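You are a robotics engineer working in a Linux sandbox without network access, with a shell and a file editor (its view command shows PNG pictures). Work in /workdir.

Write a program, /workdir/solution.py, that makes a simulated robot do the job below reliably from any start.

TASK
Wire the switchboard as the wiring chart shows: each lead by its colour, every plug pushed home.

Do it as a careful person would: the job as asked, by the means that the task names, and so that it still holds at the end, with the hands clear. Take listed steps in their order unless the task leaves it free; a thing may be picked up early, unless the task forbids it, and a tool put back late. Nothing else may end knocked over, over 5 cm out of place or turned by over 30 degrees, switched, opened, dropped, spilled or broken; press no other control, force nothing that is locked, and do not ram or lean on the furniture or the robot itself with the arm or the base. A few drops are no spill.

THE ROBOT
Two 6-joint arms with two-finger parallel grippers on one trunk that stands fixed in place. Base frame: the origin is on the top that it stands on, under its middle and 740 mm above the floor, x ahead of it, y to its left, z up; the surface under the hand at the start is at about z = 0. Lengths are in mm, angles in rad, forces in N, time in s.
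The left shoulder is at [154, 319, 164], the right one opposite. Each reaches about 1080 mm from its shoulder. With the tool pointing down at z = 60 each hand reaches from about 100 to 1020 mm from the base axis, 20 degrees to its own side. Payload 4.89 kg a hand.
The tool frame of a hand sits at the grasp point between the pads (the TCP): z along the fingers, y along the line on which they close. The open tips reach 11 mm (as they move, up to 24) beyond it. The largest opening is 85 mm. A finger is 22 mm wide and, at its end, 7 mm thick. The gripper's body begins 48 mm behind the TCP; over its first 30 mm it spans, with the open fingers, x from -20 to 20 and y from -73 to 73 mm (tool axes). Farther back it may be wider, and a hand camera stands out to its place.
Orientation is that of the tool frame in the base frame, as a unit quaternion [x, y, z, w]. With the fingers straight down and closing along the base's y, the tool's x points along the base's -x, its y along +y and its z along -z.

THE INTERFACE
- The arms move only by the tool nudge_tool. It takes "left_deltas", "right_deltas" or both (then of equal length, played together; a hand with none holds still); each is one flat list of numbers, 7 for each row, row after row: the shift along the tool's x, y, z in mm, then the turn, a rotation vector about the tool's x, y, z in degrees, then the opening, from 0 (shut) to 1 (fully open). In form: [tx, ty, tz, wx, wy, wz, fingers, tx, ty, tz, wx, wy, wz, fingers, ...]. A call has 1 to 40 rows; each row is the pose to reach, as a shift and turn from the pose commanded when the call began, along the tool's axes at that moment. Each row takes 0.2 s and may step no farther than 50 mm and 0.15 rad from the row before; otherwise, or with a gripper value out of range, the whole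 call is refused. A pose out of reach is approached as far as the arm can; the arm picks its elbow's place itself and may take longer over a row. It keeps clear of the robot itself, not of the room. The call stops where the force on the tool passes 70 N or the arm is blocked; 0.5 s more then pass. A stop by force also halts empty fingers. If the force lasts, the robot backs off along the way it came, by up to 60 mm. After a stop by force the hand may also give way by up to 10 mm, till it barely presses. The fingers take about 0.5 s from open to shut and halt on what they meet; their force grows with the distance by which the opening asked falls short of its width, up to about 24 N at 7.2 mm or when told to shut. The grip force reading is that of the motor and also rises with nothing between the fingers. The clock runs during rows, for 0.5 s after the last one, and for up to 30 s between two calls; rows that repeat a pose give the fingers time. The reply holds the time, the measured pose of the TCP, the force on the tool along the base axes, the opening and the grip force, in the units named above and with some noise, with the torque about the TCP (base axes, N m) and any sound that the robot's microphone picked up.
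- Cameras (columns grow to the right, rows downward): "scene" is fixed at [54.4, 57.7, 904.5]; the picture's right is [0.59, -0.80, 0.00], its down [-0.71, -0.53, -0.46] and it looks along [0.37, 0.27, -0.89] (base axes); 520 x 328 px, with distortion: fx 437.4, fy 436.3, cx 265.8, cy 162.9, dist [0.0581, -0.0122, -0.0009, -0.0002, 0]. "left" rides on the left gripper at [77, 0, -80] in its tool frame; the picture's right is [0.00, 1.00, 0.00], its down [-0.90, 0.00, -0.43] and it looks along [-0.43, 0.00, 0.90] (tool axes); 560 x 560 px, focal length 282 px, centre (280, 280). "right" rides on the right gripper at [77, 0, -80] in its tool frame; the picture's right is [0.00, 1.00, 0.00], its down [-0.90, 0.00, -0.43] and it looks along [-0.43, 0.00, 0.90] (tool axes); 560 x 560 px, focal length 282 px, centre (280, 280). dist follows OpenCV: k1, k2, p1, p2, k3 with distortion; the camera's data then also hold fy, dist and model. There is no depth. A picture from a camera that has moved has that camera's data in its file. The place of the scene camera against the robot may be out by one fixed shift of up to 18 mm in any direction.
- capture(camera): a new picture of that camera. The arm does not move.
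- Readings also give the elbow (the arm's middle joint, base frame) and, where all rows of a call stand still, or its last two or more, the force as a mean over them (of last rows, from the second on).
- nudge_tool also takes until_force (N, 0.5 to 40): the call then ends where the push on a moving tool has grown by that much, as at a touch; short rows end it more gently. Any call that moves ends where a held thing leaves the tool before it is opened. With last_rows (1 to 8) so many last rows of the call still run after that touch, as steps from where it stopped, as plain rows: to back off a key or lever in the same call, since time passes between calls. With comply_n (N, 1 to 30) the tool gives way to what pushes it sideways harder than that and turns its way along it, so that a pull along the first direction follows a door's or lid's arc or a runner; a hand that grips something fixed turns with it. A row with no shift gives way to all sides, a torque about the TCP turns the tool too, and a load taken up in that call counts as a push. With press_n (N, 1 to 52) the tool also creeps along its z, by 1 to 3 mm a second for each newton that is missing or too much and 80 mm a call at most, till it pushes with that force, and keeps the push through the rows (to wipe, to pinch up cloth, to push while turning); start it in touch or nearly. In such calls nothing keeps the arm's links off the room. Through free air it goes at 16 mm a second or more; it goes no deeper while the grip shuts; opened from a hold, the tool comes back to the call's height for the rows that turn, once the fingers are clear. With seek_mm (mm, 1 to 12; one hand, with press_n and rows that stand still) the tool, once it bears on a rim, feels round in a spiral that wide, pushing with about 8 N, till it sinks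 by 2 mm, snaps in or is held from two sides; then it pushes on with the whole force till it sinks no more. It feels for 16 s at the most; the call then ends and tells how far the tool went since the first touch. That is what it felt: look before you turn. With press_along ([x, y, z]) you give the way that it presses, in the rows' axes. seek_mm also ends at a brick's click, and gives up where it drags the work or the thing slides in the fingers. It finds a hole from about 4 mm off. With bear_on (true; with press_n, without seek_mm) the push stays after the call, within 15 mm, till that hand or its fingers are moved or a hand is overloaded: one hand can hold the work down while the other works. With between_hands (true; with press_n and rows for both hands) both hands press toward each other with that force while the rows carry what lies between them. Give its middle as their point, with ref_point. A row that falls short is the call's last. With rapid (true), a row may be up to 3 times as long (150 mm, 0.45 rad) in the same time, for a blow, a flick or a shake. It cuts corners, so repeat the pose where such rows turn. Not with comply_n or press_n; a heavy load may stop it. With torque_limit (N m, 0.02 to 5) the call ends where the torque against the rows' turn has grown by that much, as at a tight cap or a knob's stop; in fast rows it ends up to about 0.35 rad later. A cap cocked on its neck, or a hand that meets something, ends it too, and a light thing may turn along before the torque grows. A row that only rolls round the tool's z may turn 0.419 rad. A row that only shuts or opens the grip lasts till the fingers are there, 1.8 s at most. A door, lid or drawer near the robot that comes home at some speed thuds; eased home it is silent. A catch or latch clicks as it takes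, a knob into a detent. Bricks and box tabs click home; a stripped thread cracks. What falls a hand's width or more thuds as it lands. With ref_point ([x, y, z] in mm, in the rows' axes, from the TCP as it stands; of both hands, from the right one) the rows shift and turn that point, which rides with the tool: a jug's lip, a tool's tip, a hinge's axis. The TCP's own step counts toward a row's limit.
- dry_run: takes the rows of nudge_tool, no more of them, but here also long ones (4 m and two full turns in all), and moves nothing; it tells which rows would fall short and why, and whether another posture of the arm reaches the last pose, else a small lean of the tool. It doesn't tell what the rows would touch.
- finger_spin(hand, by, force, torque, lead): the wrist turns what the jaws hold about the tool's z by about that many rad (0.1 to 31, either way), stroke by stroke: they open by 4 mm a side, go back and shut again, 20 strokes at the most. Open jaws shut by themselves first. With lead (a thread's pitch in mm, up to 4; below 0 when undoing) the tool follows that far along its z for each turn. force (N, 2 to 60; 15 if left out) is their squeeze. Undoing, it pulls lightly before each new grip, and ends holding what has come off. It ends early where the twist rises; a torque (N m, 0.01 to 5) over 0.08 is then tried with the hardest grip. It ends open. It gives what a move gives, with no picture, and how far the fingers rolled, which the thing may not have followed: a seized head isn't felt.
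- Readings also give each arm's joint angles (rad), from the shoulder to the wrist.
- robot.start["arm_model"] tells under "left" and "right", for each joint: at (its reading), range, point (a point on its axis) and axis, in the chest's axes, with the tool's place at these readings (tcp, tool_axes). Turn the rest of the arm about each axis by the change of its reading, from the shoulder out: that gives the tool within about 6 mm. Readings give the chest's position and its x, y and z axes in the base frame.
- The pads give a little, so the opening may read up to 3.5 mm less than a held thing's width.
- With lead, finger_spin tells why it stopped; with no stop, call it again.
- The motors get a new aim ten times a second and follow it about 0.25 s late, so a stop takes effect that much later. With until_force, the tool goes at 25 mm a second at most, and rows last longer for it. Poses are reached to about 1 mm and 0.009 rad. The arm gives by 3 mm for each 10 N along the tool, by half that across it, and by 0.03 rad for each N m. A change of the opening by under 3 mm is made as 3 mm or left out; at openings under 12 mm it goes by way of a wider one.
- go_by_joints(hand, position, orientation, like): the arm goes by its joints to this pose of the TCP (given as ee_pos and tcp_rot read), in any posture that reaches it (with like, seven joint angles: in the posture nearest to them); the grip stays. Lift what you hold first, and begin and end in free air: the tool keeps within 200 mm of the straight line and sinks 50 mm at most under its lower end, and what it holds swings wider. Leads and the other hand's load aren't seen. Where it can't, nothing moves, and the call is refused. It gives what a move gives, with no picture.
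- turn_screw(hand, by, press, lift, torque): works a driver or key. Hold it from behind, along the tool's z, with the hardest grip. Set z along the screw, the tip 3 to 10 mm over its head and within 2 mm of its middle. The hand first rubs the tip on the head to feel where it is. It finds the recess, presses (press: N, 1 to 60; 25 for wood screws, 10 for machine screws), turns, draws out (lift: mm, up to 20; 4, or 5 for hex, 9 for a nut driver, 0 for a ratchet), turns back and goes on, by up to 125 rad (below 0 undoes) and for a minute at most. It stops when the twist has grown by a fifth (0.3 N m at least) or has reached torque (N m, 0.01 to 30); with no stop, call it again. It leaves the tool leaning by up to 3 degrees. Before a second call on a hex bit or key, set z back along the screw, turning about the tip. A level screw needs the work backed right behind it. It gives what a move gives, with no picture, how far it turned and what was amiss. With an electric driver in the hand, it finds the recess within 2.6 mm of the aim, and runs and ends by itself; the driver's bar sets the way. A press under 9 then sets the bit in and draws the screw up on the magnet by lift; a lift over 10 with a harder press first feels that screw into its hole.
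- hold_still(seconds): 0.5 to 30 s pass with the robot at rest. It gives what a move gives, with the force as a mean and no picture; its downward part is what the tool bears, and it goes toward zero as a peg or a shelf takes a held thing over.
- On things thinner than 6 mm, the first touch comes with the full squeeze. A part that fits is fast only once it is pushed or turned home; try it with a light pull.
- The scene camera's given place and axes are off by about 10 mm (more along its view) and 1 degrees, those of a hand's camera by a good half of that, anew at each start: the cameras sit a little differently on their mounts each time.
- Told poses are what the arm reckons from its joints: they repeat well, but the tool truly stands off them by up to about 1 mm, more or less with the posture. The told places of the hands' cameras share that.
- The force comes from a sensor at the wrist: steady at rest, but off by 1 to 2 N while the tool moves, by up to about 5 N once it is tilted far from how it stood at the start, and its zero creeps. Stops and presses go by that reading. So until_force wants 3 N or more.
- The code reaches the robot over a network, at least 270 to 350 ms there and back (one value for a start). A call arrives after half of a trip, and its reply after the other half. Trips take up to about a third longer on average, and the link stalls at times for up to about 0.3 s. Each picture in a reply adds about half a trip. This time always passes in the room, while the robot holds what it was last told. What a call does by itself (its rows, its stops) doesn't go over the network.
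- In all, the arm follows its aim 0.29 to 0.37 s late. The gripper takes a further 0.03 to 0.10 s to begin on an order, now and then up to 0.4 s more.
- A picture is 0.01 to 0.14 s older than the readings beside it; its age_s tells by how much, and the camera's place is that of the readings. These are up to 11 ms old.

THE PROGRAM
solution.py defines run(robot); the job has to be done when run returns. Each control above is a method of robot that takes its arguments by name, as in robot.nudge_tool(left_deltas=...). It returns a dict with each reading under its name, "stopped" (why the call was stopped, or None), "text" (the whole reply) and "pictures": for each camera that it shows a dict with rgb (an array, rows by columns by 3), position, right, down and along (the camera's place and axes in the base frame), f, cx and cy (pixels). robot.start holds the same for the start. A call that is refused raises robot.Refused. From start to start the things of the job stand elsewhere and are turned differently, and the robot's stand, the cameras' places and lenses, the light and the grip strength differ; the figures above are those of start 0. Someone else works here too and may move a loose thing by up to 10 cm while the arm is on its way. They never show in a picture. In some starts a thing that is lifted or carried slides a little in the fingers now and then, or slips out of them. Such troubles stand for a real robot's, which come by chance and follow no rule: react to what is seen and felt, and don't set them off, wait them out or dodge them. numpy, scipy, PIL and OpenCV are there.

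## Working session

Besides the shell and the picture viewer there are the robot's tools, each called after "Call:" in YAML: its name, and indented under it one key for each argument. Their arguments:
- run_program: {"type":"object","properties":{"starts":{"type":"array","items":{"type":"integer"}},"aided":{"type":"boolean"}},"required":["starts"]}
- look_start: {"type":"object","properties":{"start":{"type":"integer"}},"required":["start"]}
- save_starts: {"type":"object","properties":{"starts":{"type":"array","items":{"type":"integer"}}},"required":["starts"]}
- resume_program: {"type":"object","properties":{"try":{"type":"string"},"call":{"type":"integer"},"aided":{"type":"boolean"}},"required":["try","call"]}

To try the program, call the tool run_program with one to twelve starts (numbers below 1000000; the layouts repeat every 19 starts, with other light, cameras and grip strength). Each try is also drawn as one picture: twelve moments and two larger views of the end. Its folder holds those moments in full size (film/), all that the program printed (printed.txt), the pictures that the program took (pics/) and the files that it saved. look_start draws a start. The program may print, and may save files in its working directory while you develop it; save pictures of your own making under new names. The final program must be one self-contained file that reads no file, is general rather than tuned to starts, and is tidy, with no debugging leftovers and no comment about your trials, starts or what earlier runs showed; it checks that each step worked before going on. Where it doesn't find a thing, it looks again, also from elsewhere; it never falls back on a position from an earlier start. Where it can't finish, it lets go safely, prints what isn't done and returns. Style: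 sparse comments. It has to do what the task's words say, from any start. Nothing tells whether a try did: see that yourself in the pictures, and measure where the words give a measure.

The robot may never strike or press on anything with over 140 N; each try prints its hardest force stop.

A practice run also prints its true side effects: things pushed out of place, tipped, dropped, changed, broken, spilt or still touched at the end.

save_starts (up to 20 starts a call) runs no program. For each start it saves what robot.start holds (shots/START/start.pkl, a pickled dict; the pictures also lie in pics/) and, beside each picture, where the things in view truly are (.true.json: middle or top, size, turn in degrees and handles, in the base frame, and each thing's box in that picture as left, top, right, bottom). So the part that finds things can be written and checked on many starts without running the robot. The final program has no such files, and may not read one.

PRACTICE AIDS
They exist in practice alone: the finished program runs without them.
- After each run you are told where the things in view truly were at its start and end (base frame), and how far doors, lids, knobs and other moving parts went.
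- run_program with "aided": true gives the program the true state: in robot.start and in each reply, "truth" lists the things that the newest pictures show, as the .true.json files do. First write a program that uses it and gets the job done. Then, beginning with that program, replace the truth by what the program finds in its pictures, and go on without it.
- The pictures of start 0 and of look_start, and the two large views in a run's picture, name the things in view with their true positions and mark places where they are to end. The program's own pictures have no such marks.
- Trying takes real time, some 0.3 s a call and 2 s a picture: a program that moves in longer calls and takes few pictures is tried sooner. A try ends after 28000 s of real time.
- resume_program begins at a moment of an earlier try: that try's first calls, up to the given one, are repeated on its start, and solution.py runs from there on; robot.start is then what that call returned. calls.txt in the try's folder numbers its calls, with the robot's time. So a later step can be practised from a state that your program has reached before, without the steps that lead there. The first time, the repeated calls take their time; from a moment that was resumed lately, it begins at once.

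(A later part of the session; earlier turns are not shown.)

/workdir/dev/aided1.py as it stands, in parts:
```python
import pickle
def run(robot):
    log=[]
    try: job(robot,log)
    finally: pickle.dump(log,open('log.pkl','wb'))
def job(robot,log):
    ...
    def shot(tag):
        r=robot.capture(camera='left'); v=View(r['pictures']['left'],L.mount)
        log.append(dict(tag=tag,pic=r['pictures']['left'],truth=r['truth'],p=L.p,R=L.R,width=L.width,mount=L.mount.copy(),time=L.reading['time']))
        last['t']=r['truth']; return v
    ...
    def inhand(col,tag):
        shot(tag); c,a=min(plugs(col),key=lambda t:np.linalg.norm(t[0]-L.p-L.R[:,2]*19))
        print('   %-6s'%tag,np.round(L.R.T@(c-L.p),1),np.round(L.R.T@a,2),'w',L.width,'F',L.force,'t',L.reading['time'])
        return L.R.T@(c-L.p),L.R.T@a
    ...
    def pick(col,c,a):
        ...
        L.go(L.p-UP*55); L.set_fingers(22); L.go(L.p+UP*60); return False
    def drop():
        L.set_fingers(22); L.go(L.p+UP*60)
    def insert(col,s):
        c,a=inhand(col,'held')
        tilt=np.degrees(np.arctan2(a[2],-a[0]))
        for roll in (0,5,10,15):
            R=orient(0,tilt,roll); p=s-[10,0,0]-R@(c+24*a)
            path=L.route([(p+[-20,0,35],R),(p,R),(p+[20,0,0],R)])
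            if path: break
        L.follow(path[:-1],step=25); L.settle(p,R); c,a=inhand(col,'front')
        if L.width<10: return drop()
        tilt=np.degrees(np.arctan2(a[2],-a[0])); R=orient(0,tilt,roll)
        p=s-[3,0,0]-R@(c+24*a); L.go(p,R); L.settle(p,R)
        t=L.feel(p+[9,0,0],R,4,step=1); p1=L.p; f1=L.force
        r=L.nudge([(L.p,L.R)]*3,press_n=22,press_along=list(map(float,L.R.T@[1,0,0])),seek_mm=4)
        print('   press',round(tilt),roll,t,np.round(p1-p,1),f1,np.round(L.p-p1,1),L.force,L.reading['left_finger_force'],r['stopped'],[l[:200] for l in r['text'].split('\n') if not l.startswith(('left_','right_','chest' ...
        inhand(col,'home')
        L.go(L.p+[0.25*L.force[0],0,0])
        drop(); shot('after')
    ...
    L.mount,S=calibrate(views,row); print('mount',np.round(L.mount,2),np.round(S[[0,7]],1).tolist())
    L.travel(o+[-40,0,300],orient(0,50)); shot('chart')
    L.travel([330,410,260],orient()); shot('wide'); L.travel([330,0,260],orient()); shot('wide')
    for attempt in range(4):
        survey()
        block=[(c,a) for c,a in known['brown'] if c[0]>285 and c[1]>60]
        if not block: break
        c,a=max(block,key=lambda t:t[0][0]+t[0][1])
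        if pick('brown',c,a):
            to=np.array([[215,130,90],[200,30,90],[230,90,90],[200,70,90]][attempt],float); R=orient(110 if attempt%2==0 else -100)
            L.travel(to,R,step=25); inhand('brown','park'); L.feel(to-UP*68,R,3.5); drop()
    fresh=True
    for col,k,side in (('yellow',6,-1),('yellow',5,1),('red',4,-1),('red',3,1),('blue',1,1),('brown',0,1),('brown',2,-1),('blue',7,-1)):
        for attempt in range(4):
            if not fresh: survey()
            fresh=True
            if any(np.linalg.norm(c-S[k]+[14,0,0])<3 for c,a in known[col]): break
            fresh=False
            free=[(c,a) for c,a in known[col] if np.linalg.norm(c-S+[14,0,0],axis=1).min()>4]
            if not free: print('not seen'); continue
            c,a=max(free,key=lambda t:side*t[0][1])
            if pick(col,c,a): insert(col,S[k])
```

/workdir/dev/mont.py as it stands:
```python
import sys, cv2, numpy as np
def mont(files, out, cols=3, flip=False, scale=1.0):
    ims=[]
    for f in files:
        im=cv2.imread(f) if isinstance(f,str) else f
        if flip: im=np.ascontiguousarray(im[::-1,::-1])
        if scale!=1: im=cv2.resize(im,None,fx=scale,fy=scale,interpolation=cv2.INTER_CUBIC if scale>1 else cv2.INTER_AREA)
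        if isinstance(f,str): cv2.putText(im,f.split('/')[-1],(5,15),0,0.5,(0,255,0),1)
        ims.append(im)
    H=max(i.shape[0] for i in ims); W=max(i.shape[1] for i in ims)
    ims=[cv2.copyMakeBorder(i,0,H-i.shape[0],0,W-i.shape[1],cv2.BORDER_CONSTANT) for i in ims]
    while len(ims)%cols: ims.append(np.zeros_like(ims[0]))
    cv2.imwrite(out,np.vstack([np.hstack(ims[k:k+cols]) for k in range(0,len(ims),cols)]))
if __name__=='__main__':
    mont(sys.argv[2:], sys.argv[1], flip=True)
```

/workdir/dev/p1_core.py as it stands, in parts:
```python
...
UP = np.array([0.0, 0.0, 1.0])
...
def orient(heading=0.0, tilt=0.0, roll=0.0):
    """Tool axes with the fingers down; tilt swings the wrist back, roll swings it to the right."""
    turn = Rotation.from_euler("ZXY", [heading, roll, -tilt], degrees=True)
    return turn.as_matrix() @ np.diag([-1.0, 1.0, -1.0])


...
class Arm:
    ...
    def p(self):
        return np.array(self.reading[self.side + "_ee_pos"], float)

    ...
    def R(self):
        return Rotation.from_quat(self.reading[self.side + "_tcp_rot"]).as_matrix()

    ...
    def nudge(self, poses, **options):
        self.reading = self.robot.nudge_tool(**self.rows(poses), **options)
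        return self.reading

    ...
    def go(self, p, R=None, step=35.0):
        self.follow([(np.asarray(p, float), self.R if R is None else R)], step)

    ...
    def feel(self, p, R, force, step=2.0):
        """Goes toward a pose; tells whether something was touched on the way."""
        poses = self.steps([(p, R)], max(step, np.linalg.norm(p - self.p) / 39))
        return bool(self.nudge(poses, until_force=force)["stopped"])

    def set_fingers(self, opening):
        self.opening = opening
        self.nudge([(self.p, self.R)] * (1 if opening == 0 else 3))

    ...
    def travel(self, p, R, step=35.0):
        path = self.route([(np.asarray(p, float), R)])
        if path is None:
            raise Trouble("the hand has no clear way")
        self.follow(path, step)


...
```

View /workdir/runs/010_start1/film.png

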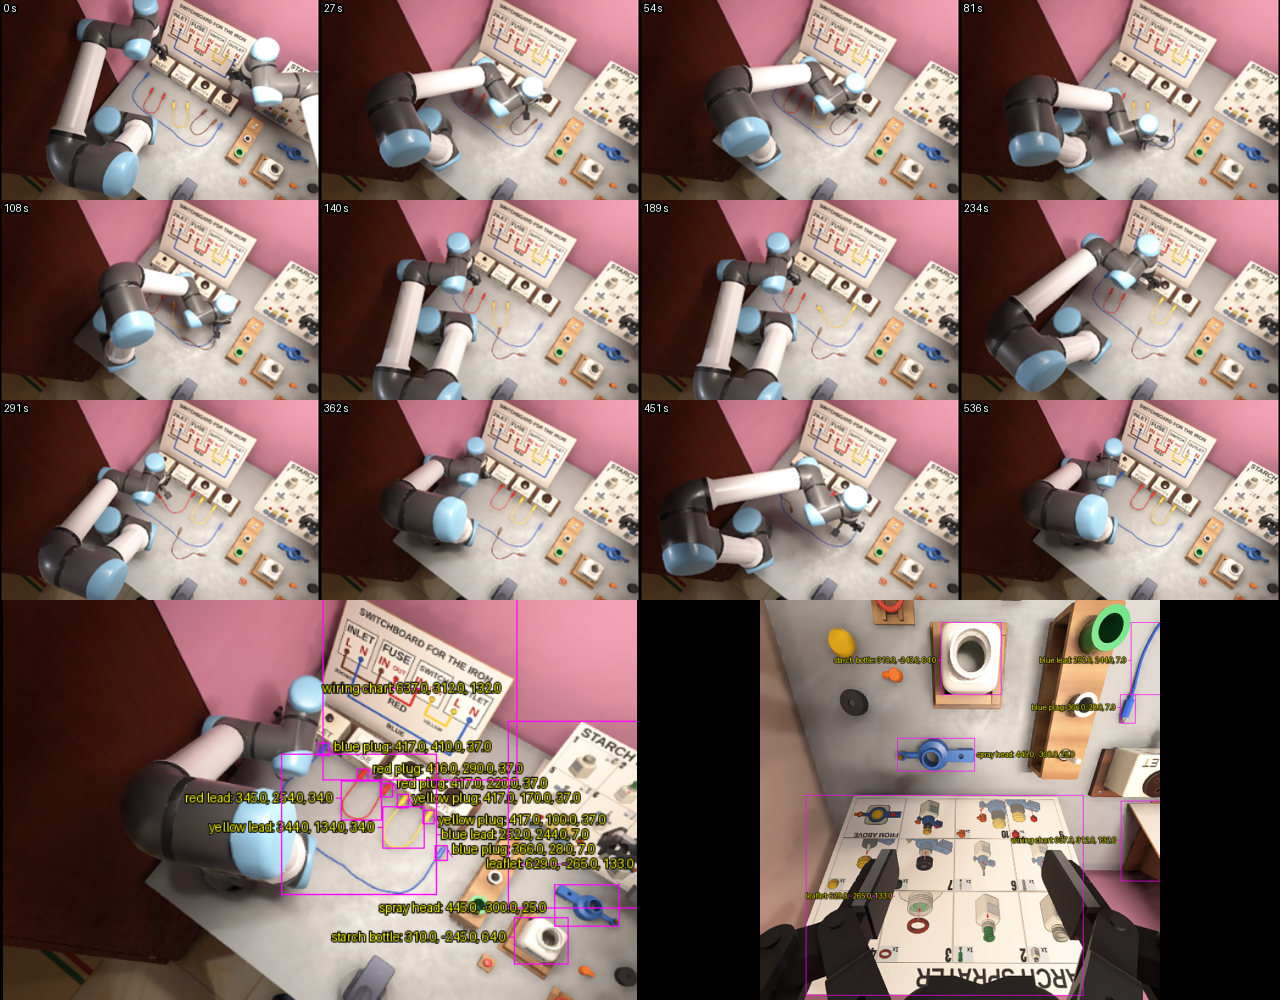

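```bash
cd /workdir && python3 - <<'E'
s=open('dev/aided1.py').read()
s=s.replace('''def run(robot):
    log=[]
''','''_out=open('out.txt','w')
import builtins
def print(*a): builtins.print(*a,file=_out,flush=True)
def run(robot):
    log=[]
''')
a=s.index("        r=L.nudge([(L.p,L.R)]*3,press_n=22"); b=s.index("        inhand(col,'home')")
s=s[:a]+'''        print('   felt',round(tilt),roll,t,np.round(p1-p,1),f1)
        for n,o in ((20,{}),(28,{}),(30,dict(seek_mm=4))):
            r=L.nudge([(L.p,L.R)]*(3 if o else 8),press_n=n,press_along=list(map(float,L.R.T@[1,0,0])),**o)
            print('   press',n,np.round(L.p-p,1),L.force,L.reading['left_finger_force'],(r['stopped'] or '')[28:70],'SNAP' if 'snap' in r['text'] else 'none')
            if 'snap' in r['text']: break
'''+s[b:]
s=s.replace('''            if pick(col,c,a): insert(col,S[k])
''','''            try:
                if pick(col,c,a): insert(col,S[k])
            except Trouble as e:
                print('TROUBLE',e,L.p,L.width); shot('trouble'); drop()
''')
s=s.replace('''        if pick('brown',c,a):
            to=np.array([[215,130,90],[200,30,90],[230,90,90],[200,70,90]][attempt],float); R=orient(110 if attempt%2==0 else -100)
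            L.travel(to,R,step=25); inhand('brown','park'); L.feel(to-UP*68,R,3.5); drop()
''','''        try:
          if pick('brown',c,a):
            to=np.array([[215,130,90],[200,30,90],[230,90,90],[200,70,90]][attempt],float); R=orient(110 if attempt%2==0 else -100)
            L.travel(to,R,step=25); inhand('brown','park'); L.feel(to-UP*68,R,3.5); drop()
        except Trouble as e:
            print('TROUBLE',e,L.p,L.width); shot('trouble'); drop()
''')
s=s.replace("    def drop():\n        L.set_fingers(22); L.go(L.p+UP*60)","    def drop():\n        L.set_fingers(22); L.go([L.p[0],L.p[1],max(L.p[2],100)])")
s=s.replace("    fresh=True\n    for col","    fresh=False\n    for col")
open('dev/aided1.py','w').write(s)
E
cat dev/p1_core.py dev/aided1.py > solution.py
```

```text
(no output)
```

Call:
run_program:
  starts: [0,2,3,4,7,9,12,13]
  aided: true

```text
start 0: the program ran to its end; ended at 546 s after 427 calls; force stops 0; side effects: none; picture: runs/011_start0/film.png
truly, at the start (base frame, mm): brown lead middle [267.0, 139.0, 3.0]; brown plug middle [345.0, 158.0, 6.0], turned -101.0 degrees; brown plug middle [331.0, 91.0, 6.0], turned -101.0 degrees; red lead middle [274.0, 415.0, 3.0]; red plug middle [353.0, 418.0, 6.0], turned -113.0 degrees; red plug middle [327.0, 356.0, 6.0], turned -113.0 degrees; yellow lead middle [295.0, 226.0, 3.0]; yellow plug middle [347.0, 286.0, 6.0], turned -66.0 degrees; yellow plug middle [375.0, 224.0, 6.0], turned -66.0 degrees; blue lead middle [215.0, 264.0, 2.0]; blue plug middle [316.0, 502.0, 6.0], turned -84.0 degrees; blue plug middle [367.0, 55.0, 6.0], turned -83.0 degrees; pump plunger middle [430.0, -95.0, 60.0], turned -90.0 degrees; pump barrel middle [360.0, -95.0,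 52.0], turned -90.0 degrees; dip tube middle [285.0, -95.0, 57.0], turned -90.0 degrees; starch bottle middle [310.0, -245.0, 64.0], turned -90.0 degrees
truly, at the end (base frame, mm): brown lead middle [349.0, 401.0, 30.0]; brown plug middle [417.0, 460.0, 36.0], turned -90.0 degrees; brown plug middle [417.0, 340.0, 37.0], turned -91.0 degrees; red lead middle [345.0, 255.0, 30.0]; red plug middle [417.0, 290.0, 36.0], turned -90.0 degrees; red plug middle [417.0, 220.0, 36.0], turned -90.0 degrees; yellow lead middle [345.0, 135.0, 31.0]; yellow plug middle [417.0, 170.0, 36.0], turned -90.0 degrees; yellow plug middle [417.0, 100.0, 36.0], turned -90.0 degrees; blue lead middle [267.0, 240.0, 11.0]; blue plug middle [417.0, 410.0, 36.0], turned -90.0 degrees; blue plug middle [417.0, 50.0, 36.0], turned -90.0 degrees; starch bottle middle [310.0, -245.0, 64.0], turned -90.0 degrees; spray head middle [445.0, -300.0, 25.0], turned -90.0 degrees; dip tube middle [285.0, -95.0, 57.0], turned -90.0 degrees; wiring chart middle [638.0, 255.0, 132.0], turned -90.0 degrees

start 2: the program ran to its end; ended at 537 s after 419 calls; force stops 0; side effects: none; picture: runs/011_start2/film.png
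truly, at the start (base frame, mm): brown lead middle [302.0, 117.0, 3.0]; brown plug middle [369.0, 160.0, 6.0], turned -82.0 degrees; brown plug middle [378.0, 93.0, 6.0], turned -82.0 degrees; red lead middle [280.0, 335.0, 3.0]; red plug middle [316.0, 406.0, 6.0], turned -52.0 degrees; red plug middle [357.0, 352.0, 6.0], turned -52.0 degrees; yellow lead middle [261.0, 244.0, 3.0]; yellow plug middle [327.0, 289.0, 6.0], turned -81.0 degrees; yellow plug middle [338.0, 222.0, 6.0], turned -81.0 degrees; blue lead middle [203.0, 304.0, 2.0]; blue plug middle [364.0, 506.0, 6.0], turned -99.0 degrees; blue plug middle [295.0, 62.0, 6.0], turned -99.0 degrees; pump plunger middle [430.0, -95.0, 60.0], turned -90.0 degrees; pump barrel middle [360.0, -95.0, 52.0], turned -90.0 degrees; dip tube middle [285.0, -95.0, 57.0], turned -90.0 degrees; wiring chart middle [637.0, 290.0, 132.0], turned -91.0 degrees
truly, at the end (base frame, mm): brown lead middle [349.0, 400.0, 28.0]; brown plug middle [417.0, 460.0, 36.0], turned -90.0 degrees; brown plug middle [417.0, 340.0, 36.0], turned -90.0 degrees; red lead middle [345.0, 255.0, 30.0]; red plug middle [417.0, 290.0, 36.0], turned -90.0 degrees; red plug middle [417.0, 220.0, 36.0], turned -90.0 degrees; yellow lead middle [345.0, 134.0, 30.0]; yellow plug middle [417.0, 170.0, 36.0], turned -90.0 degrees; yellow plug middle [417.0, 100.0, 36.0], turned -90.0 degrees; blue lead middle [267.0, 239.0, 11.0]; blue plug middle [417.0, 410.0, 36.0], turned -90.0 degrees; blue plug middle [417.0, 50.0, 36.0], turned -90.0 degrees; leaflet middle [629.0, -265.0, 133.0], turned -90.0 degrees; starch bottle middle [310.0, -245.0, 64.0], turned -90.0 degrees; spray head middle [445.0, -300.0, 25.0], turned -90.0 degrees; pump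 plunger middle [430.0, -95.0, 60.0], turned -90.0 degrees

start 3: the program ran to its end; ended at 512 s after 424 calls; force stops 0; side effects: none; picture: runs/011_start3/film.png
truly, at the start (base frame, mm): brown lead middle [251.0, 96.0, 6.0]; brown plug middle [305.0, 148.0, 6.0], turned -72.0 degrees; brown plug middle [326.0, 108.0, 6.0], turned -57.0 degrees; red lead middle [282.0, 352.0, 3.0]; red plug middle [344.0, 401.0, 6.0], turned -77.0 degrees; red plug middle [360.0, 335.0, 6.0], turned -77.0 degrees; yellow lead middle [288.0, 227.0, 3.0]; yellow plug middle [352.0, 275.0, 6.0], turned -78.0 degrees; yellow plug middle [366.0, 209.0, 6.0], turned -78.0 degrees; blue lead middle [249.0, 272.0, 2.0]; blue plug middle [375.0, 499.0, 6.0], turned -90.0 degrees; blue plug middle [379.0, 49.0, 6.0], turned -87.0 degrees; pump plunger middle [430.0, -95.0, 60.0], turned -90.0 degrees; pump barrel middle [360.0, -95.0, 52.0], turned -90.0 degrees; dip tube middle [285.0, -95.0, 57.0], turned -90.0 degrees; wiring chart middle [638.0, 255.0, 132.0], turned -90.0 degrees
truly, at the end (base frame, mm): brown lead middle [349.0, 400.0, 24.0]; brown plug middle [416.0, 460.0, 36.0], turned -90.0 degrees; brown plug middle [415.0, 340.0, 36.0], turned -89.0 degrees; red lead middle [345.0, 255.0, 30.0]; red plug middle [417.0, 290.0, 36.0], turned -90.0 degrees; red plug middle [417.0, 220.0, 36.0], turned -90.0 degrees; yellow lead middle [345.0, 134.0, 29.0]; yellow plug middle [416.0, 170.0, 36.0], turned -90.0 degrees; yellow plug middle [417.0, 100.0, 36.0], turned -90.0 degrees; blue lead middle [269.0, 244.0, 10.0]; blue plug middle [417.0, 410.0, 36.0], turned -90.0 degrees; blue plug middle [417.0, 50.0, 36.0], turned -90.0 degrees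; starch bottle middle [310.0, -245.0, 64.0], turned -90.0 degrees; dip tube middle [285.0, -95.0, 57.0], turned -90.0 degrees; pump barrel middle [360.0, -95.0, 52.0], turned -90.0 degrees; pump plunger middle [430.0, -95.0, 60.0], turned -90.0 degrees

start 4: the program ran to its end; ended at 566 s after 458 calls; force stops 0; side effects: none; picture: runs/011_start4/film.png
truly, at the start (base frame, mm): brown lead middle [253.0, 119.0, 5.0]; brown plug middle [307.0, 177.0, 6.0], turned -67.0 degrees; brown plug middle [332.0, 116.0, 6.0], turned -66.0 degrees; red lead middle [301.0, 376.0, 3.0]; red plug middle [379.0, 390.0, 6.0], turned -105.0 degrees; red plug middle [361.0, 324.0, 6.0], turned -105.0 degrees; yellow lead middle [316.0, 257.0, 3.0]; yellow plug middle [389.0, 288.0, 6.0], turned -92.0 degrees; yellow plug middle [386.0, 220.0, 6.0], turned -92.0 degrees; blue lead middle [259.0, 279.0, 2.0]; blue plug middle [396.0, 499.0, 6.0], turned -92.0 degrees; blue plug middle [378.0, 49.0, 6.0], turned -92.0 degrees; pump plunger middle [430.0, -95.0, 60.0], turned -90.0 degrees; pump barrel middle [360.0, -95.0, 52.0], turned -90.0 degrees; dip tube middle [285.0, -95.0, 57.0], turned -90.0 degrees; starch bottle middle [310.0, -245.0, 64.0], turned -90.0 degrees
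truly, at the end (base frame, mm): brown lead middle [350.0, 400.0, 27.0]; brown plug middle [417.0, 460.0, 36.0], turned -90.0 degrees; brown plug middle [417.0, 340.0, 36.0], turned -90.0 degrees; red lead middle [345.0, 255.0, 30.0]; red plug middle [417.0, 290.0, 36.0], turned -90.0 degrees; red plug middle [417.0, 220.0, 36.0], turned -90.0 degrees; yellow lead middle [345.0, 135.0, 30.0]; yellow plug middle [417.0, 170.0, 36.0], turned -90.0 degrees; yellow plug middle [417.0, 100.0, 36.0], turned -90.0 degrees; blue lead middle [269.0, 245.0, 11.0]; blue plug middle [417.0, 410.0, 36.0], turned -90.0 degrees; blue plug middle [417.0, 50.0, 36.0], turned -90.0 degrees; starch bottle middle [310.0, -245.0, 64.0], turned -90.0 degrees; dip tube middle [285.0, -95.0, 57.0], turned -90.0 degrees; pump barrel middle [360.0, -95.0, 52.0], turned -90.0 degrees; spray head middle [445.0, -299.0, 25.0], turned -90.0 degrees

start 7: the program ran to its end; ended at 464 s after 385 calls; force stops 0; side effects: none; picture: runs/011_start7/film.png
truly, at the start (base frame, mm): brown lead middle [240.0, 91.0, 6.0]; brown plug middle [265.0, 167.0, 10.0], turned -43.0 degrees; brown plug middle [318.0, 117.0, 6.0], turned -47.0 degrees; red lead middle [256.0, 380.0, 3.0]; red plug middle [334.0, 396.0, 6.0], turned -104.0 degrees; red plug middle [318.0, 330.0, 6.0], turned -103.0 degrees; yellow lead middle [285.0, 201.0, 3.0]; yellow plug middle [348.0, 251.0, 6.0], turned -77.0 degrees; yellow plug middle [363.0, 184.0, 6.0], turned -77.0 degrees; blue lead middle [233.0, 199.0, 2.0]; blue plug middle [328.0, 442.0, 6.0], turned -82.0 degrees; blue plug middle [395.0, -3.0, 6.0], turned -82.0 degrees; pump plunger middle [430.0, -95.0, 60.0], turned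 -90.0 degrees; pump barrel middle [360.0, -95.0, 52.0], turned -90.0 degrees; dip tube middle [285.0, -95.0, 57.0], turned -90.0 degrees; wiring chart middle [633.0, 250.0, 132.0], turned -91.0 degrees
truly, at the end (base frame, mm): brown lead middle [379.0, 399.0, 40.0]; brown plug middle [413.0, 459.0, 36.0], turned -87.0 degrees; brown plug middle [417.0, 340.0, 36.0], turned -90.0 degrees; red lead middle [345.0, 255.0, 30.0]; red plug middle [417.0, 290.0, 36.0], turned -90.0 degrees; red plug middle [417.0, 220.0, 36.0], turned -90.0 degrees; yellow lead middle [345.0, 135.0, 30.0]; yellow plug middle [417.0, 170.0, 36.0], turned -90.0 degrees; yellow plug middle [417.0, 100.0, 36.0], turned -90.0 degrees; blue lead middle [272.0, 220.0, 10.0]; blue plug middle [417.0, 410.0, 36.0], turned -90.0 degrees; blue plug middle [417.0, 50.0, 36.0], turned -90.0 degrees; leaflet middle [629.0, -265.0, 133.0], turned -90.0 degrees; starch bottle middle [310.0, -245.0, 64.0], turned -90.0 degrees; spray head middle [445.0, -300.0, 25.0], turned -90.0 degrees; pump plunger middle [430.0, -95.0, 60.0], turned -90.0 degrees

start 9: the program crashed; ended at 7 s after 4 calls; force stops 0; side effects: none; picture: runs/011_start9/film.png
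truly, at the start (base frame, mm): brown lead middle [318.0, 117.0, 3.0]; brown plug middle [386.0, 159.0, 6.0], turned -84.0 degrees; brown plug middle [393.0, 91.0, 6.0], turned -84.0 degrees; red lead middle [285.0, 429.0, 5.0]; red plug middle [360.0, 415.0, 6.0], turned -127.0 degrees; red plug middle [326.0, 359.0, 6.0], turned -126.0 degrees; yellow lead middle [311.0, 254.0, 3.0]; yellow plug middle [374.0, 304.0, 6.0], turned -77.0 degrees; yellow plug middle [389.0, 238.0, 6.0], turned -77.0 degrees; blue lead middle [250.0, 241.0, 3.0]; blue plug middle [363.0, 469.0, 7.0], turned -84.0 degrees; blue plug middle [393.0, 14.0, 6.0], turned -90.0 degrees; pump plunger middle [430.0, -95.0, 60.0], turned -90.0 degrees; wiring chart middle [638.0, 255.0, 132.0], turned -90.0 degrees; pump barrel middle [360.0, -95.0, 52.0], turned -90.0 degrees; dip tube middle [285.0, -95.0, 57.0], turned -90.0 degrees
truly, at the end (base frame, mm): brown lead middle [318.0, 117.0, 3.0]; brown plug middle [386.0, 159.0, 6.0], turned -84.0 degrees; brown plug middle [393.0, 91.0, 6.0], turned -84.0 degrees; red lead middle [285.0, 429.0, 5.0]; red plug middle [360.0, 415.0, 6.0], turned -127.0 degrees; red plug middle [326.0, 359.0, 6.0], turned -126.0 degrees; yellow lead middle [311.0, 254.0, 3.0]; yellow plug middle [374.0, 304.0, 6.0], turned -77.0 degrees; yellow plug middle [389.0, 238.0, 6.0], turned -77.0 degrees; blue lead middle [250.0, 241.0, 3.0]; blue plug middle [363.0, 469.0, 7.0], turned -84.0 degrees; blue plug middle [393.0, 14.0, 6.0], turned -90.0 degrees; wiring chart middle [638.0, 255.0, 132.0], turned -90.0 degrees; pump plunger middle [430.0, -95.0, 60.0], turned -90.0 degrees; starch bottle middle [310.0, -245.0, 64.0], turned -90.0 degrees; pump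 barrel middle [360.0, -95.0, 52.0], turned -90.0 degrees
Traceback (most recent call last):
  File "solution.py", line 269, in run
    try: job(robot,log)
         ~~~^^^^^^^^^^^
  File "solution.py", line 347, in job
    views=[v]; o=row.mean(0)*[1,1,0]
                 ^^^^^^^^
AttributeError: 'NoneType' object has no attribute 'mean'

start 12: the program crashed; ended at 388 s after 314 calls; force stops 0; side effects: brown lead b is still touched; blue lead is still touched; picture: runs/011_start12/film.png
truly, at the start (base frame, mm): brown lead middle [231.0, 122.0, 5.0]; brown plug middle [278.0, 184.0, 6.0], turned -63.0 degrees; brown plug middle [312.0, 128.0, 6.0], turned -63.0 degrees; red lead middle [283.0, 387.0, 3.0]; red plug middle [361.0, 386.0, 6.0], turned -115.0 degrees; red plug middle [339.0, 335.0, 6.0], turned -109.0 degrees; yellow lead middle [295.0, 226.0, 3.0]; yellow plug middle [367.0, 249.0, 6.0], turned -91.0 degrees; yellow plug middle [366.0, 181.0, 6.0], turned -91.0 degrees; blue lead middle [233.0, 310.0, 3.0]; blue plug middle [397.0, 519.0, 6.0], turned -93.0 degrees; blue plug middle [335.0, 68.0, 6.0], turned -101.0 degrees; pump barrel middle [360.0, -95.0, 52.0], turned -90.0 degrees; pump plunger middle [430.0, -95.0, 60.0], turned -90.0 degrees; dip tube middle [285.0, -95.0, 57.0], turned -90.0 degrees; wiring chart middle [638.0, 255.0, 132.0], turned -90.0 degrees
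truly, at the end (base frame, mm): brown lead middle [350.0, 430.0, 57.0]; brown plug middle [417.0, 460.0, 36.0], turned -90.0 degrees; brown plug middle [302.0, 446.0, 76.0], turned 84.0 degrees; red lead middle [347.0, 255.0, 22.0]; red plug middle [417.0, 290.0, 36.0], turned -90.0 degrees; red plug middle [417.0, 220.0, 36.0], turned -90.0 degrees; yellow lead middle [346.0, 145.0, 30.0]; yellow plug middle [417.0, 170.0, 36.0], turned -90.0 degrees; yellow plug middle [417.0, 100.0, 36.0], turned -90.0 degrees; blue lead middle [286.0, 399.0, 32.0]; blue plug middle [417.0, 410.0, 36.0], turned -90.0 degrees; blue plug middle [298.0, 209.0, 8.0], turned -17.0 degrees; starch bottle middle [310.0, -245.0, 64.0], turned -90.0 degrees; dip tube middle [285.0, -95.0, 57.0], turned -90.0 degrees; pump barrel middle [360.0, -95.0, 52.0], turned -90.0 degrees; pump plunger middle [430.0, -95.0, 60.0], turned -90.0 degrees
Traceback (most recent call last):
  File "solution.py", line 269, in run
    try: job(robot,log)
         ~~~^^^^^^^^^^^
  File "solution.py", line 375, in job
    if pick(col,c,a): insert(col,S[k])
                      ~~~~~~^^^^^^^^^^
  File "solution.py", line 332, in insert
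    L.follow(path[:-1],step=25); L.settle(p,R); c,a=inhand(col,'front')
             ~~~~^^^^^
TypeError: 'NoneType' object is not subscriptable

start 13: the program ran to its end; ended at 660 s after 534 calls; force stops 0; side effects: none; picture: runs/011_start13/film.png
truly, at the start (base frame, mm): brown lead middle [232.0, 207.0, 4.0]; brown plug middle [303.0, 244.0, 7.0], turned -87.0 degrees; brown plug middle [307.0, 176.0, 6.0], turned -87.0 degrees; red lead middle [287.0, 406.0, 3.0]; red plug middle [366.0, 415.0, 6.0], turned -109.0 degrees; red plug middle [344.0, 350.0, 6.0], turned -109.0 degrees; yellow lead middle [286.0, 229.0, 3.0]; yellow plug middle [344.0, 283.0, 6.0], turned -72.0 degrees; yellow plug middle [365.0, 218.0, 6.0], turned -72.0 degrees; blue lead middle [212.0, 294.0, 2.0]; blue plug middle [340.0, 518.0, 6.0], turned -90.0 degrees; blue plug middle [340.0, 68.0, 6.0], turned -90.0 degrees; pump plunger middle [430.0, -95.0, 60.0], turned -90.0 degrees; pump barrel middle [360.0, -95.0, 52.0], turned -90.0 degrees; dip tube middle [285.0, -95.0, 57.0], turned -90.0 degrees; wiring chart middle [638.0, 273.0, 132.0], turned -89.0 degrees
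truly, at the end (base frame, mm): brown lead middle [349.0, 400.0, 30.0]; brown plug middle [417.0, 460.0, 36.0], turned -90.0 degrees; brown plug middle [417.0, 340.0, 36.0], turned -90.0 degrees; red lead middle [345.0, 254.0, 30.0]; red plug middle [417.0, 290.0, 36.0], turned -90.0 degrees; red plug middle [417.0, 220.0, 36.0], turned -90.0 degrees; yellow lead middle [345.0, 135.0, 30.0]; yellow plug middle [417.0, 170.0, 36.0], turned -90.0 degrees; yellow plug middle [417.0, 100.0, 36.0], turned -90.0 degrees; blue lead middle [267.0, 239.0, 11.0]; blue plug middle [417.0, 410.0, 36.0], turned -90.0 degrees; blue plug middle [417.0, 50.0, 36.0], turned -90.0 degrees; leaflet middle [629.0, -265.0, 133.0], turned -90.0 degrees; starch bottle middle [310.0, -245.0, 64.0], turned -90.0 degrees; spray head middle [445.0, -300.0, 25.0], turned -90.0 degrees; pump plunger middle [430.0, -95.0, 60.0], turned -90.0 degrees
```

```bash
cd /workdir && cat > dev/anom.py <<'E'
import sys,re,numpy as np
for d in sys.argv[1:]:
    print('==',d); ref=None; pr=[]; ctx=''
    for l in open(d+'/out.txt'):
        l=l.rstrip()
        m=re.match(r'\s+(grasp|lift|park|held|front|home)\s+\[(.*?)\] \[(.*?)\] w (\S+)',l)
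        if l.startswith('pick'): ctx=l
        if m:
            c=np.array(m[2].split(),float); a=np.array(m[3].split(),float)
            if m[1]=='grasp':
                ref=(c,a,float(m[4]))
                if abs(a[1])>.04 or abs(a[2])>.08 or abs(c[2]-19.5)>2.5 or not 11.5<float(m[4])<13.2: print(ctx,'|',l[:95])
            elif np.abs(c-ref[0]).max()>1.6 or np.abs(a-ref[1]).max()>.06: print(ctx,'| SLIDE',m[1],np.round(c-ref[0],1),np.round(a-ref[1],2),m[4]); ref=(c,a)
        elif 'press' in l: pr.append(l.split()[1]+('S' if 'SNAP' in l else '-'))
        elif re.match('MOVED|TROUBLE|no|mount',l): print(ctx,'|',l[:150])
    print(' '.join(pr))
E
python3 dev/anom.py runs/011_start{0,2,3,4,7,12,13}
```

```text
== runs/011_start0
 | mount [-0.34 -0.03 -0.44 -3.8  -0.54  8.54] [[430.5, 460.5, 37.6], [430.8, 49.7, 37.6]]
pick brown [229.  93.   7.] 84 0 0 0 2 |    grasp  [-3.   0.1 23. ] [-1. -0. -0.] w 12.0 F [ 0.4 -0.1  0. ] t 426.9
20S 20S 20S 20S 20S 20S 20S 20S
== runs/011_start2
 | mount [ 0.12 -0.19  0.55  2.68 -3.85  4.82] [[429.5, 459.3, 35.9], [429.8, 49.8, 35.8]]
pick blue [363. 506.   7.] -9 0 0 15 2 |    grasp  [-2.4 -0.3 23.5] [-1. -0.  0.] w 12.0 F [0.  0.6 3.6] t 323.0
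pick blue [363. 506.   7.] -9 0 0 15 2 | TROUBLE the hand did not get where it was sent (stopped in row 3 (left hand): the held thing left the tool; the commanded pose is now the measured one
pick blue [363. 509.   6.] -8 0 0 15 2 |    grasp  [-3.9  0.4 24.1] [-1.   -0.01  0.01] w 11.5 F [-0.4 -0.3  3.1] t 353.4
pick blue [363. 509.   6.] -8 0 0 15 2 | TROUBLE the hand did not get where it was sent (stopped in row 3 (left hand): the held thing left the tool; the commanded pose is now the measured one
pick blue [364. 511.   6.] -6 0 0 15 2 |    grasp  [-2.7 -0.2 22.6] [-1.  0.  0.] w 12.5 F [ 0.1 -0.6  1.3] t 382.6
pick blue [301.   8.   7.] -36 0 10 -5 2 |    grasp  [-2.2  0.  22.5] [-0.98  0.01  0.18] w 12.5 F [-0.3  0.8  0.8] t 509.1
20S 20S 20S 20S 20S 20S 20S 20S
== runs/011_start3
 | mount [-0.24 -0.53  0.32 -0.17  0.77  5.04] [[430.5, 459.3, 35.6], [430.3, 48.6, 35.7]]
pick blue [374. 499.   7.] 1 0 0 15 2 |    grasp  [-3.  -0.7 23.2] [-1.    0.   -0.01] w 12.1 F [-0.2  0.6  0.8] t 337.4
pick brown [206. 165.   7.] 19 0 -5 0 2 |    grasp  [-4.5  0.4 19. ] [-0.99  0.   -0.1 ] w 12.1 F [-0.1 -0.3 -0.3] t 375.4
pick brown [208. 354.  10.] -145 0 0 -20 2 |    grasp  [ 4.8 -0.1 20.7] [-0.99  0.01  0.12] w 12.8 F [-0.3  0.2 -0.8] t 436.9
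20S 20S 20S 20S 20S 20S 20S 20S
== runs/011_start4
 | mount [ 0.3  -0.53 -0.25 -4.66 -5.97  0.22] [[429.3, 461.1, 37.0], [429.5, 50.5, 36.8]]
pick brown [334. 109.   7.] 62 0 0 0 2 | SLIDE park [-0.1 -1.7 -0.7] [0. 0. 0.] 12.0
pick blue [395. 499.   7.] -2 0 5 15 2 |    grasp  [-2.6 -0.2 25.1] [-1.    0.    0.07] w 12.0 F [ 0.1 -0.1  2.6] t 336.7
pick blue [395. 499.   7.] -2 0 5 15 2 | SLIDE home [27.9  8.9 27. ] [ 0.15 -0.53 -0.02] 0.0
pick blue [396. 417.   7.] -32 0 0 0 2 |    grasp  [-3.1 -0.3 22.6] [-1.    0.01  0.  ] w 12.0 F [0.1 0.9 0.2] t 397.4
pick brown [207. 170.   7.] 20 0 -5 0 2 |    grasp  [-4.6  0.9 19.8] [-0.99 -0.   -0.1 ] w 12.0 F [-0.4  0.3  0.4] t 442.1
pick brown [253. 342.   7.] -131 0 0 -10 2 |    grasp  [-2.4 -0.5 21.2] [-1.   -0.01  0.09] w 12.7 F [0.1 0.1 0.3] t 493.5
20S 20S 20S 20S 20- 28- 30- 20S 20S 20S 20S
== runs/011_start7
 | mount [-0.05  0.02  0.12  2.37 -3.3  -0.07] [[428.1, 460.6, 36.5], [429.6, 51.5, 36.5]]
pick brown [300. 412.  12.] -149 0 0 -5 2 |    grasp  [-2.7  0.9 15.3] [-0.92  0.    0.39] w 12.0 F [0.  0.1 0.1] t 384.1
20S 20S 20S 20S 20S 20S 20S 20S
== runs/011_start12
 | mount [-0.29 -0.39 -0.16  1.95 -2.05  2.5 ] [[428.4, 461.0, 36.5], [429.9, 51.2, 36.8]]
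pick blue [396. 519.   6.] -3 0 0 20 2 |    grasp  [-3.1 -0.8 23.9] [-1.    0.   -0.01] w 11.6 F [-0.7 -0.5  0.1] t 286.2
pick brown [301. 447.  12.] 171 0 5 0 2 |    grasp  [-0.5  0.4 16. ] [-0.87  0.06  0.5 ] w 12.3 F [ 0.2 -0.4  0.1] t 383.6
20S 20S 20S 20S 20S 20S
== runs/011_start13
 | mount [ 0.44  0.23 -0.15  2.93  4.28  1.47] [[430.4, 459.5, 36.7], [429.8, 48.8, 37.0]]
pick brown [310. 155.   7.] 85 0 0 0 2 | TROUBLE the hand has no clear way [309.9 152.1  90. ] 12.3
pick blue [339. 519.   7.] 0 0 0 15 2 |    grasp  [-1.9 -0.7 24. ] [-1.    0.    0.01] w 12.0 F [0.2 0.9 2. ] t 361.2
pick blue [339. 519.   7.] 0 0 0 15 2 | SLIDE home [36.8 -2.2 29.1] [ 0.14 -0.5   0.  ] 0.0
pick brown [207. 109.   7.] 75 0 0 0 2 |    grasp  [-1.6 -0.5 30.6] [-1.   -0.    0.02] w 0.0 F [0.5 0.4 0.8] t 446.8
pick brown [207. 109.   7.] 75 0 0 0 2 | SLIDE lift [-0.4  0.  64.4] [ 0.    0.   -0.02] 0.0
pick brown [207. 108.   7.] 75 0 0 0 2 |    grasp  [-2.5 -0.3 30.4] [-1.   -0.04 -0.  ] w 0.0 F [0.1 0.2 2.2] t 478.9
pick brown [207. 108.   7.] 75 0 0 0 2 | SLIDE lift [-0.4  0.  63.4] [0.   0.02 0.  ] 0.0
pick brown [207. 108.   7.] 74 0 0 0 2 |    grasp  [-2.8  0.3 30.1] [-1.   -0.02  0.01] w 0.0 F [-1.3  1.5  6.6] t 508.5
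pick brown [207. 108.   7.] 74 0 0 0 2 | TROUBLE the hand did not get where it was sent (stopped in row 3 (left hand): the held thing left the tool; the commanded pose is now the measured one
pick brown [207. 108.   6.] 73 0 0 0 2 | SLIDE front [ 1.7 -0.6 -0.2] [ 0.    0.01 -0.  ] 12.0
20S 20S 20S 20S 20- 28- 30- 20S 20S 20S 20S
```

```bash
cd /workdir
cat > dev/lg.py <<'E'
import pickle,sys,cv2,numpy as np
sys.path.insert(0,'/workdir/dev')
from mont import mont
def load(d): return pickle.load(open('/workdir/runs/%s/log.pkl'%d,'rb'))
def bgr(e): return np.ascontiguousarray(e['pic']['rgb'][:,:,::-1])
def lab(im,t):
    im=np.ascontiguousarray(im[::-1,::-1]); cv2.putText(im,t,(5,im.shape[0]-8),0,0.6,(0,160,0),2); return im
E
cat > /tmp/a.py <<'E'
import sys; sys.path.insert(0,'dev')
from lg import *
ims=[lab(bgr(load('011_start9')[0]),'9 cal')]
L=load('011_start13'); print([(i,e['tag']) for i,e in enumerate(L) if e['tag'] in('hover','trouble','chart','wide')])
for i in (7,8,9,10,11,12): ims.append(lab(bgr(L[i]),'13 %d %s'%(i,L[i]['tag'])))
h=[i for i,e in enumerate(L) if e['tag']=='hover']
for i in (h[-6],h[-6]+1): ims.append(lab(bgr(L[i]),'13 %d %s'%(i,L[i]['tag'])))
mont(ims,'v/m.png')
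E
python3 /tmp/a.py
```

```text
[(7, 'chart'), (8, 'wide'), (9, 'wide'), (13, 'hover'), (21, 'hover'), (25, 'trouble'), (29, 'hover'), (40, 'hover'), (51, 'hover'), (62, 'hover'), (73, 'hover'), (84, 'hover'), (95, 'hover'), (106, 'hover'), (113, 'hover'), (120, 'hover'), (123, 'trouble'), (127, 'hover'), (138, 'hover'), (149, 'hover')]
```

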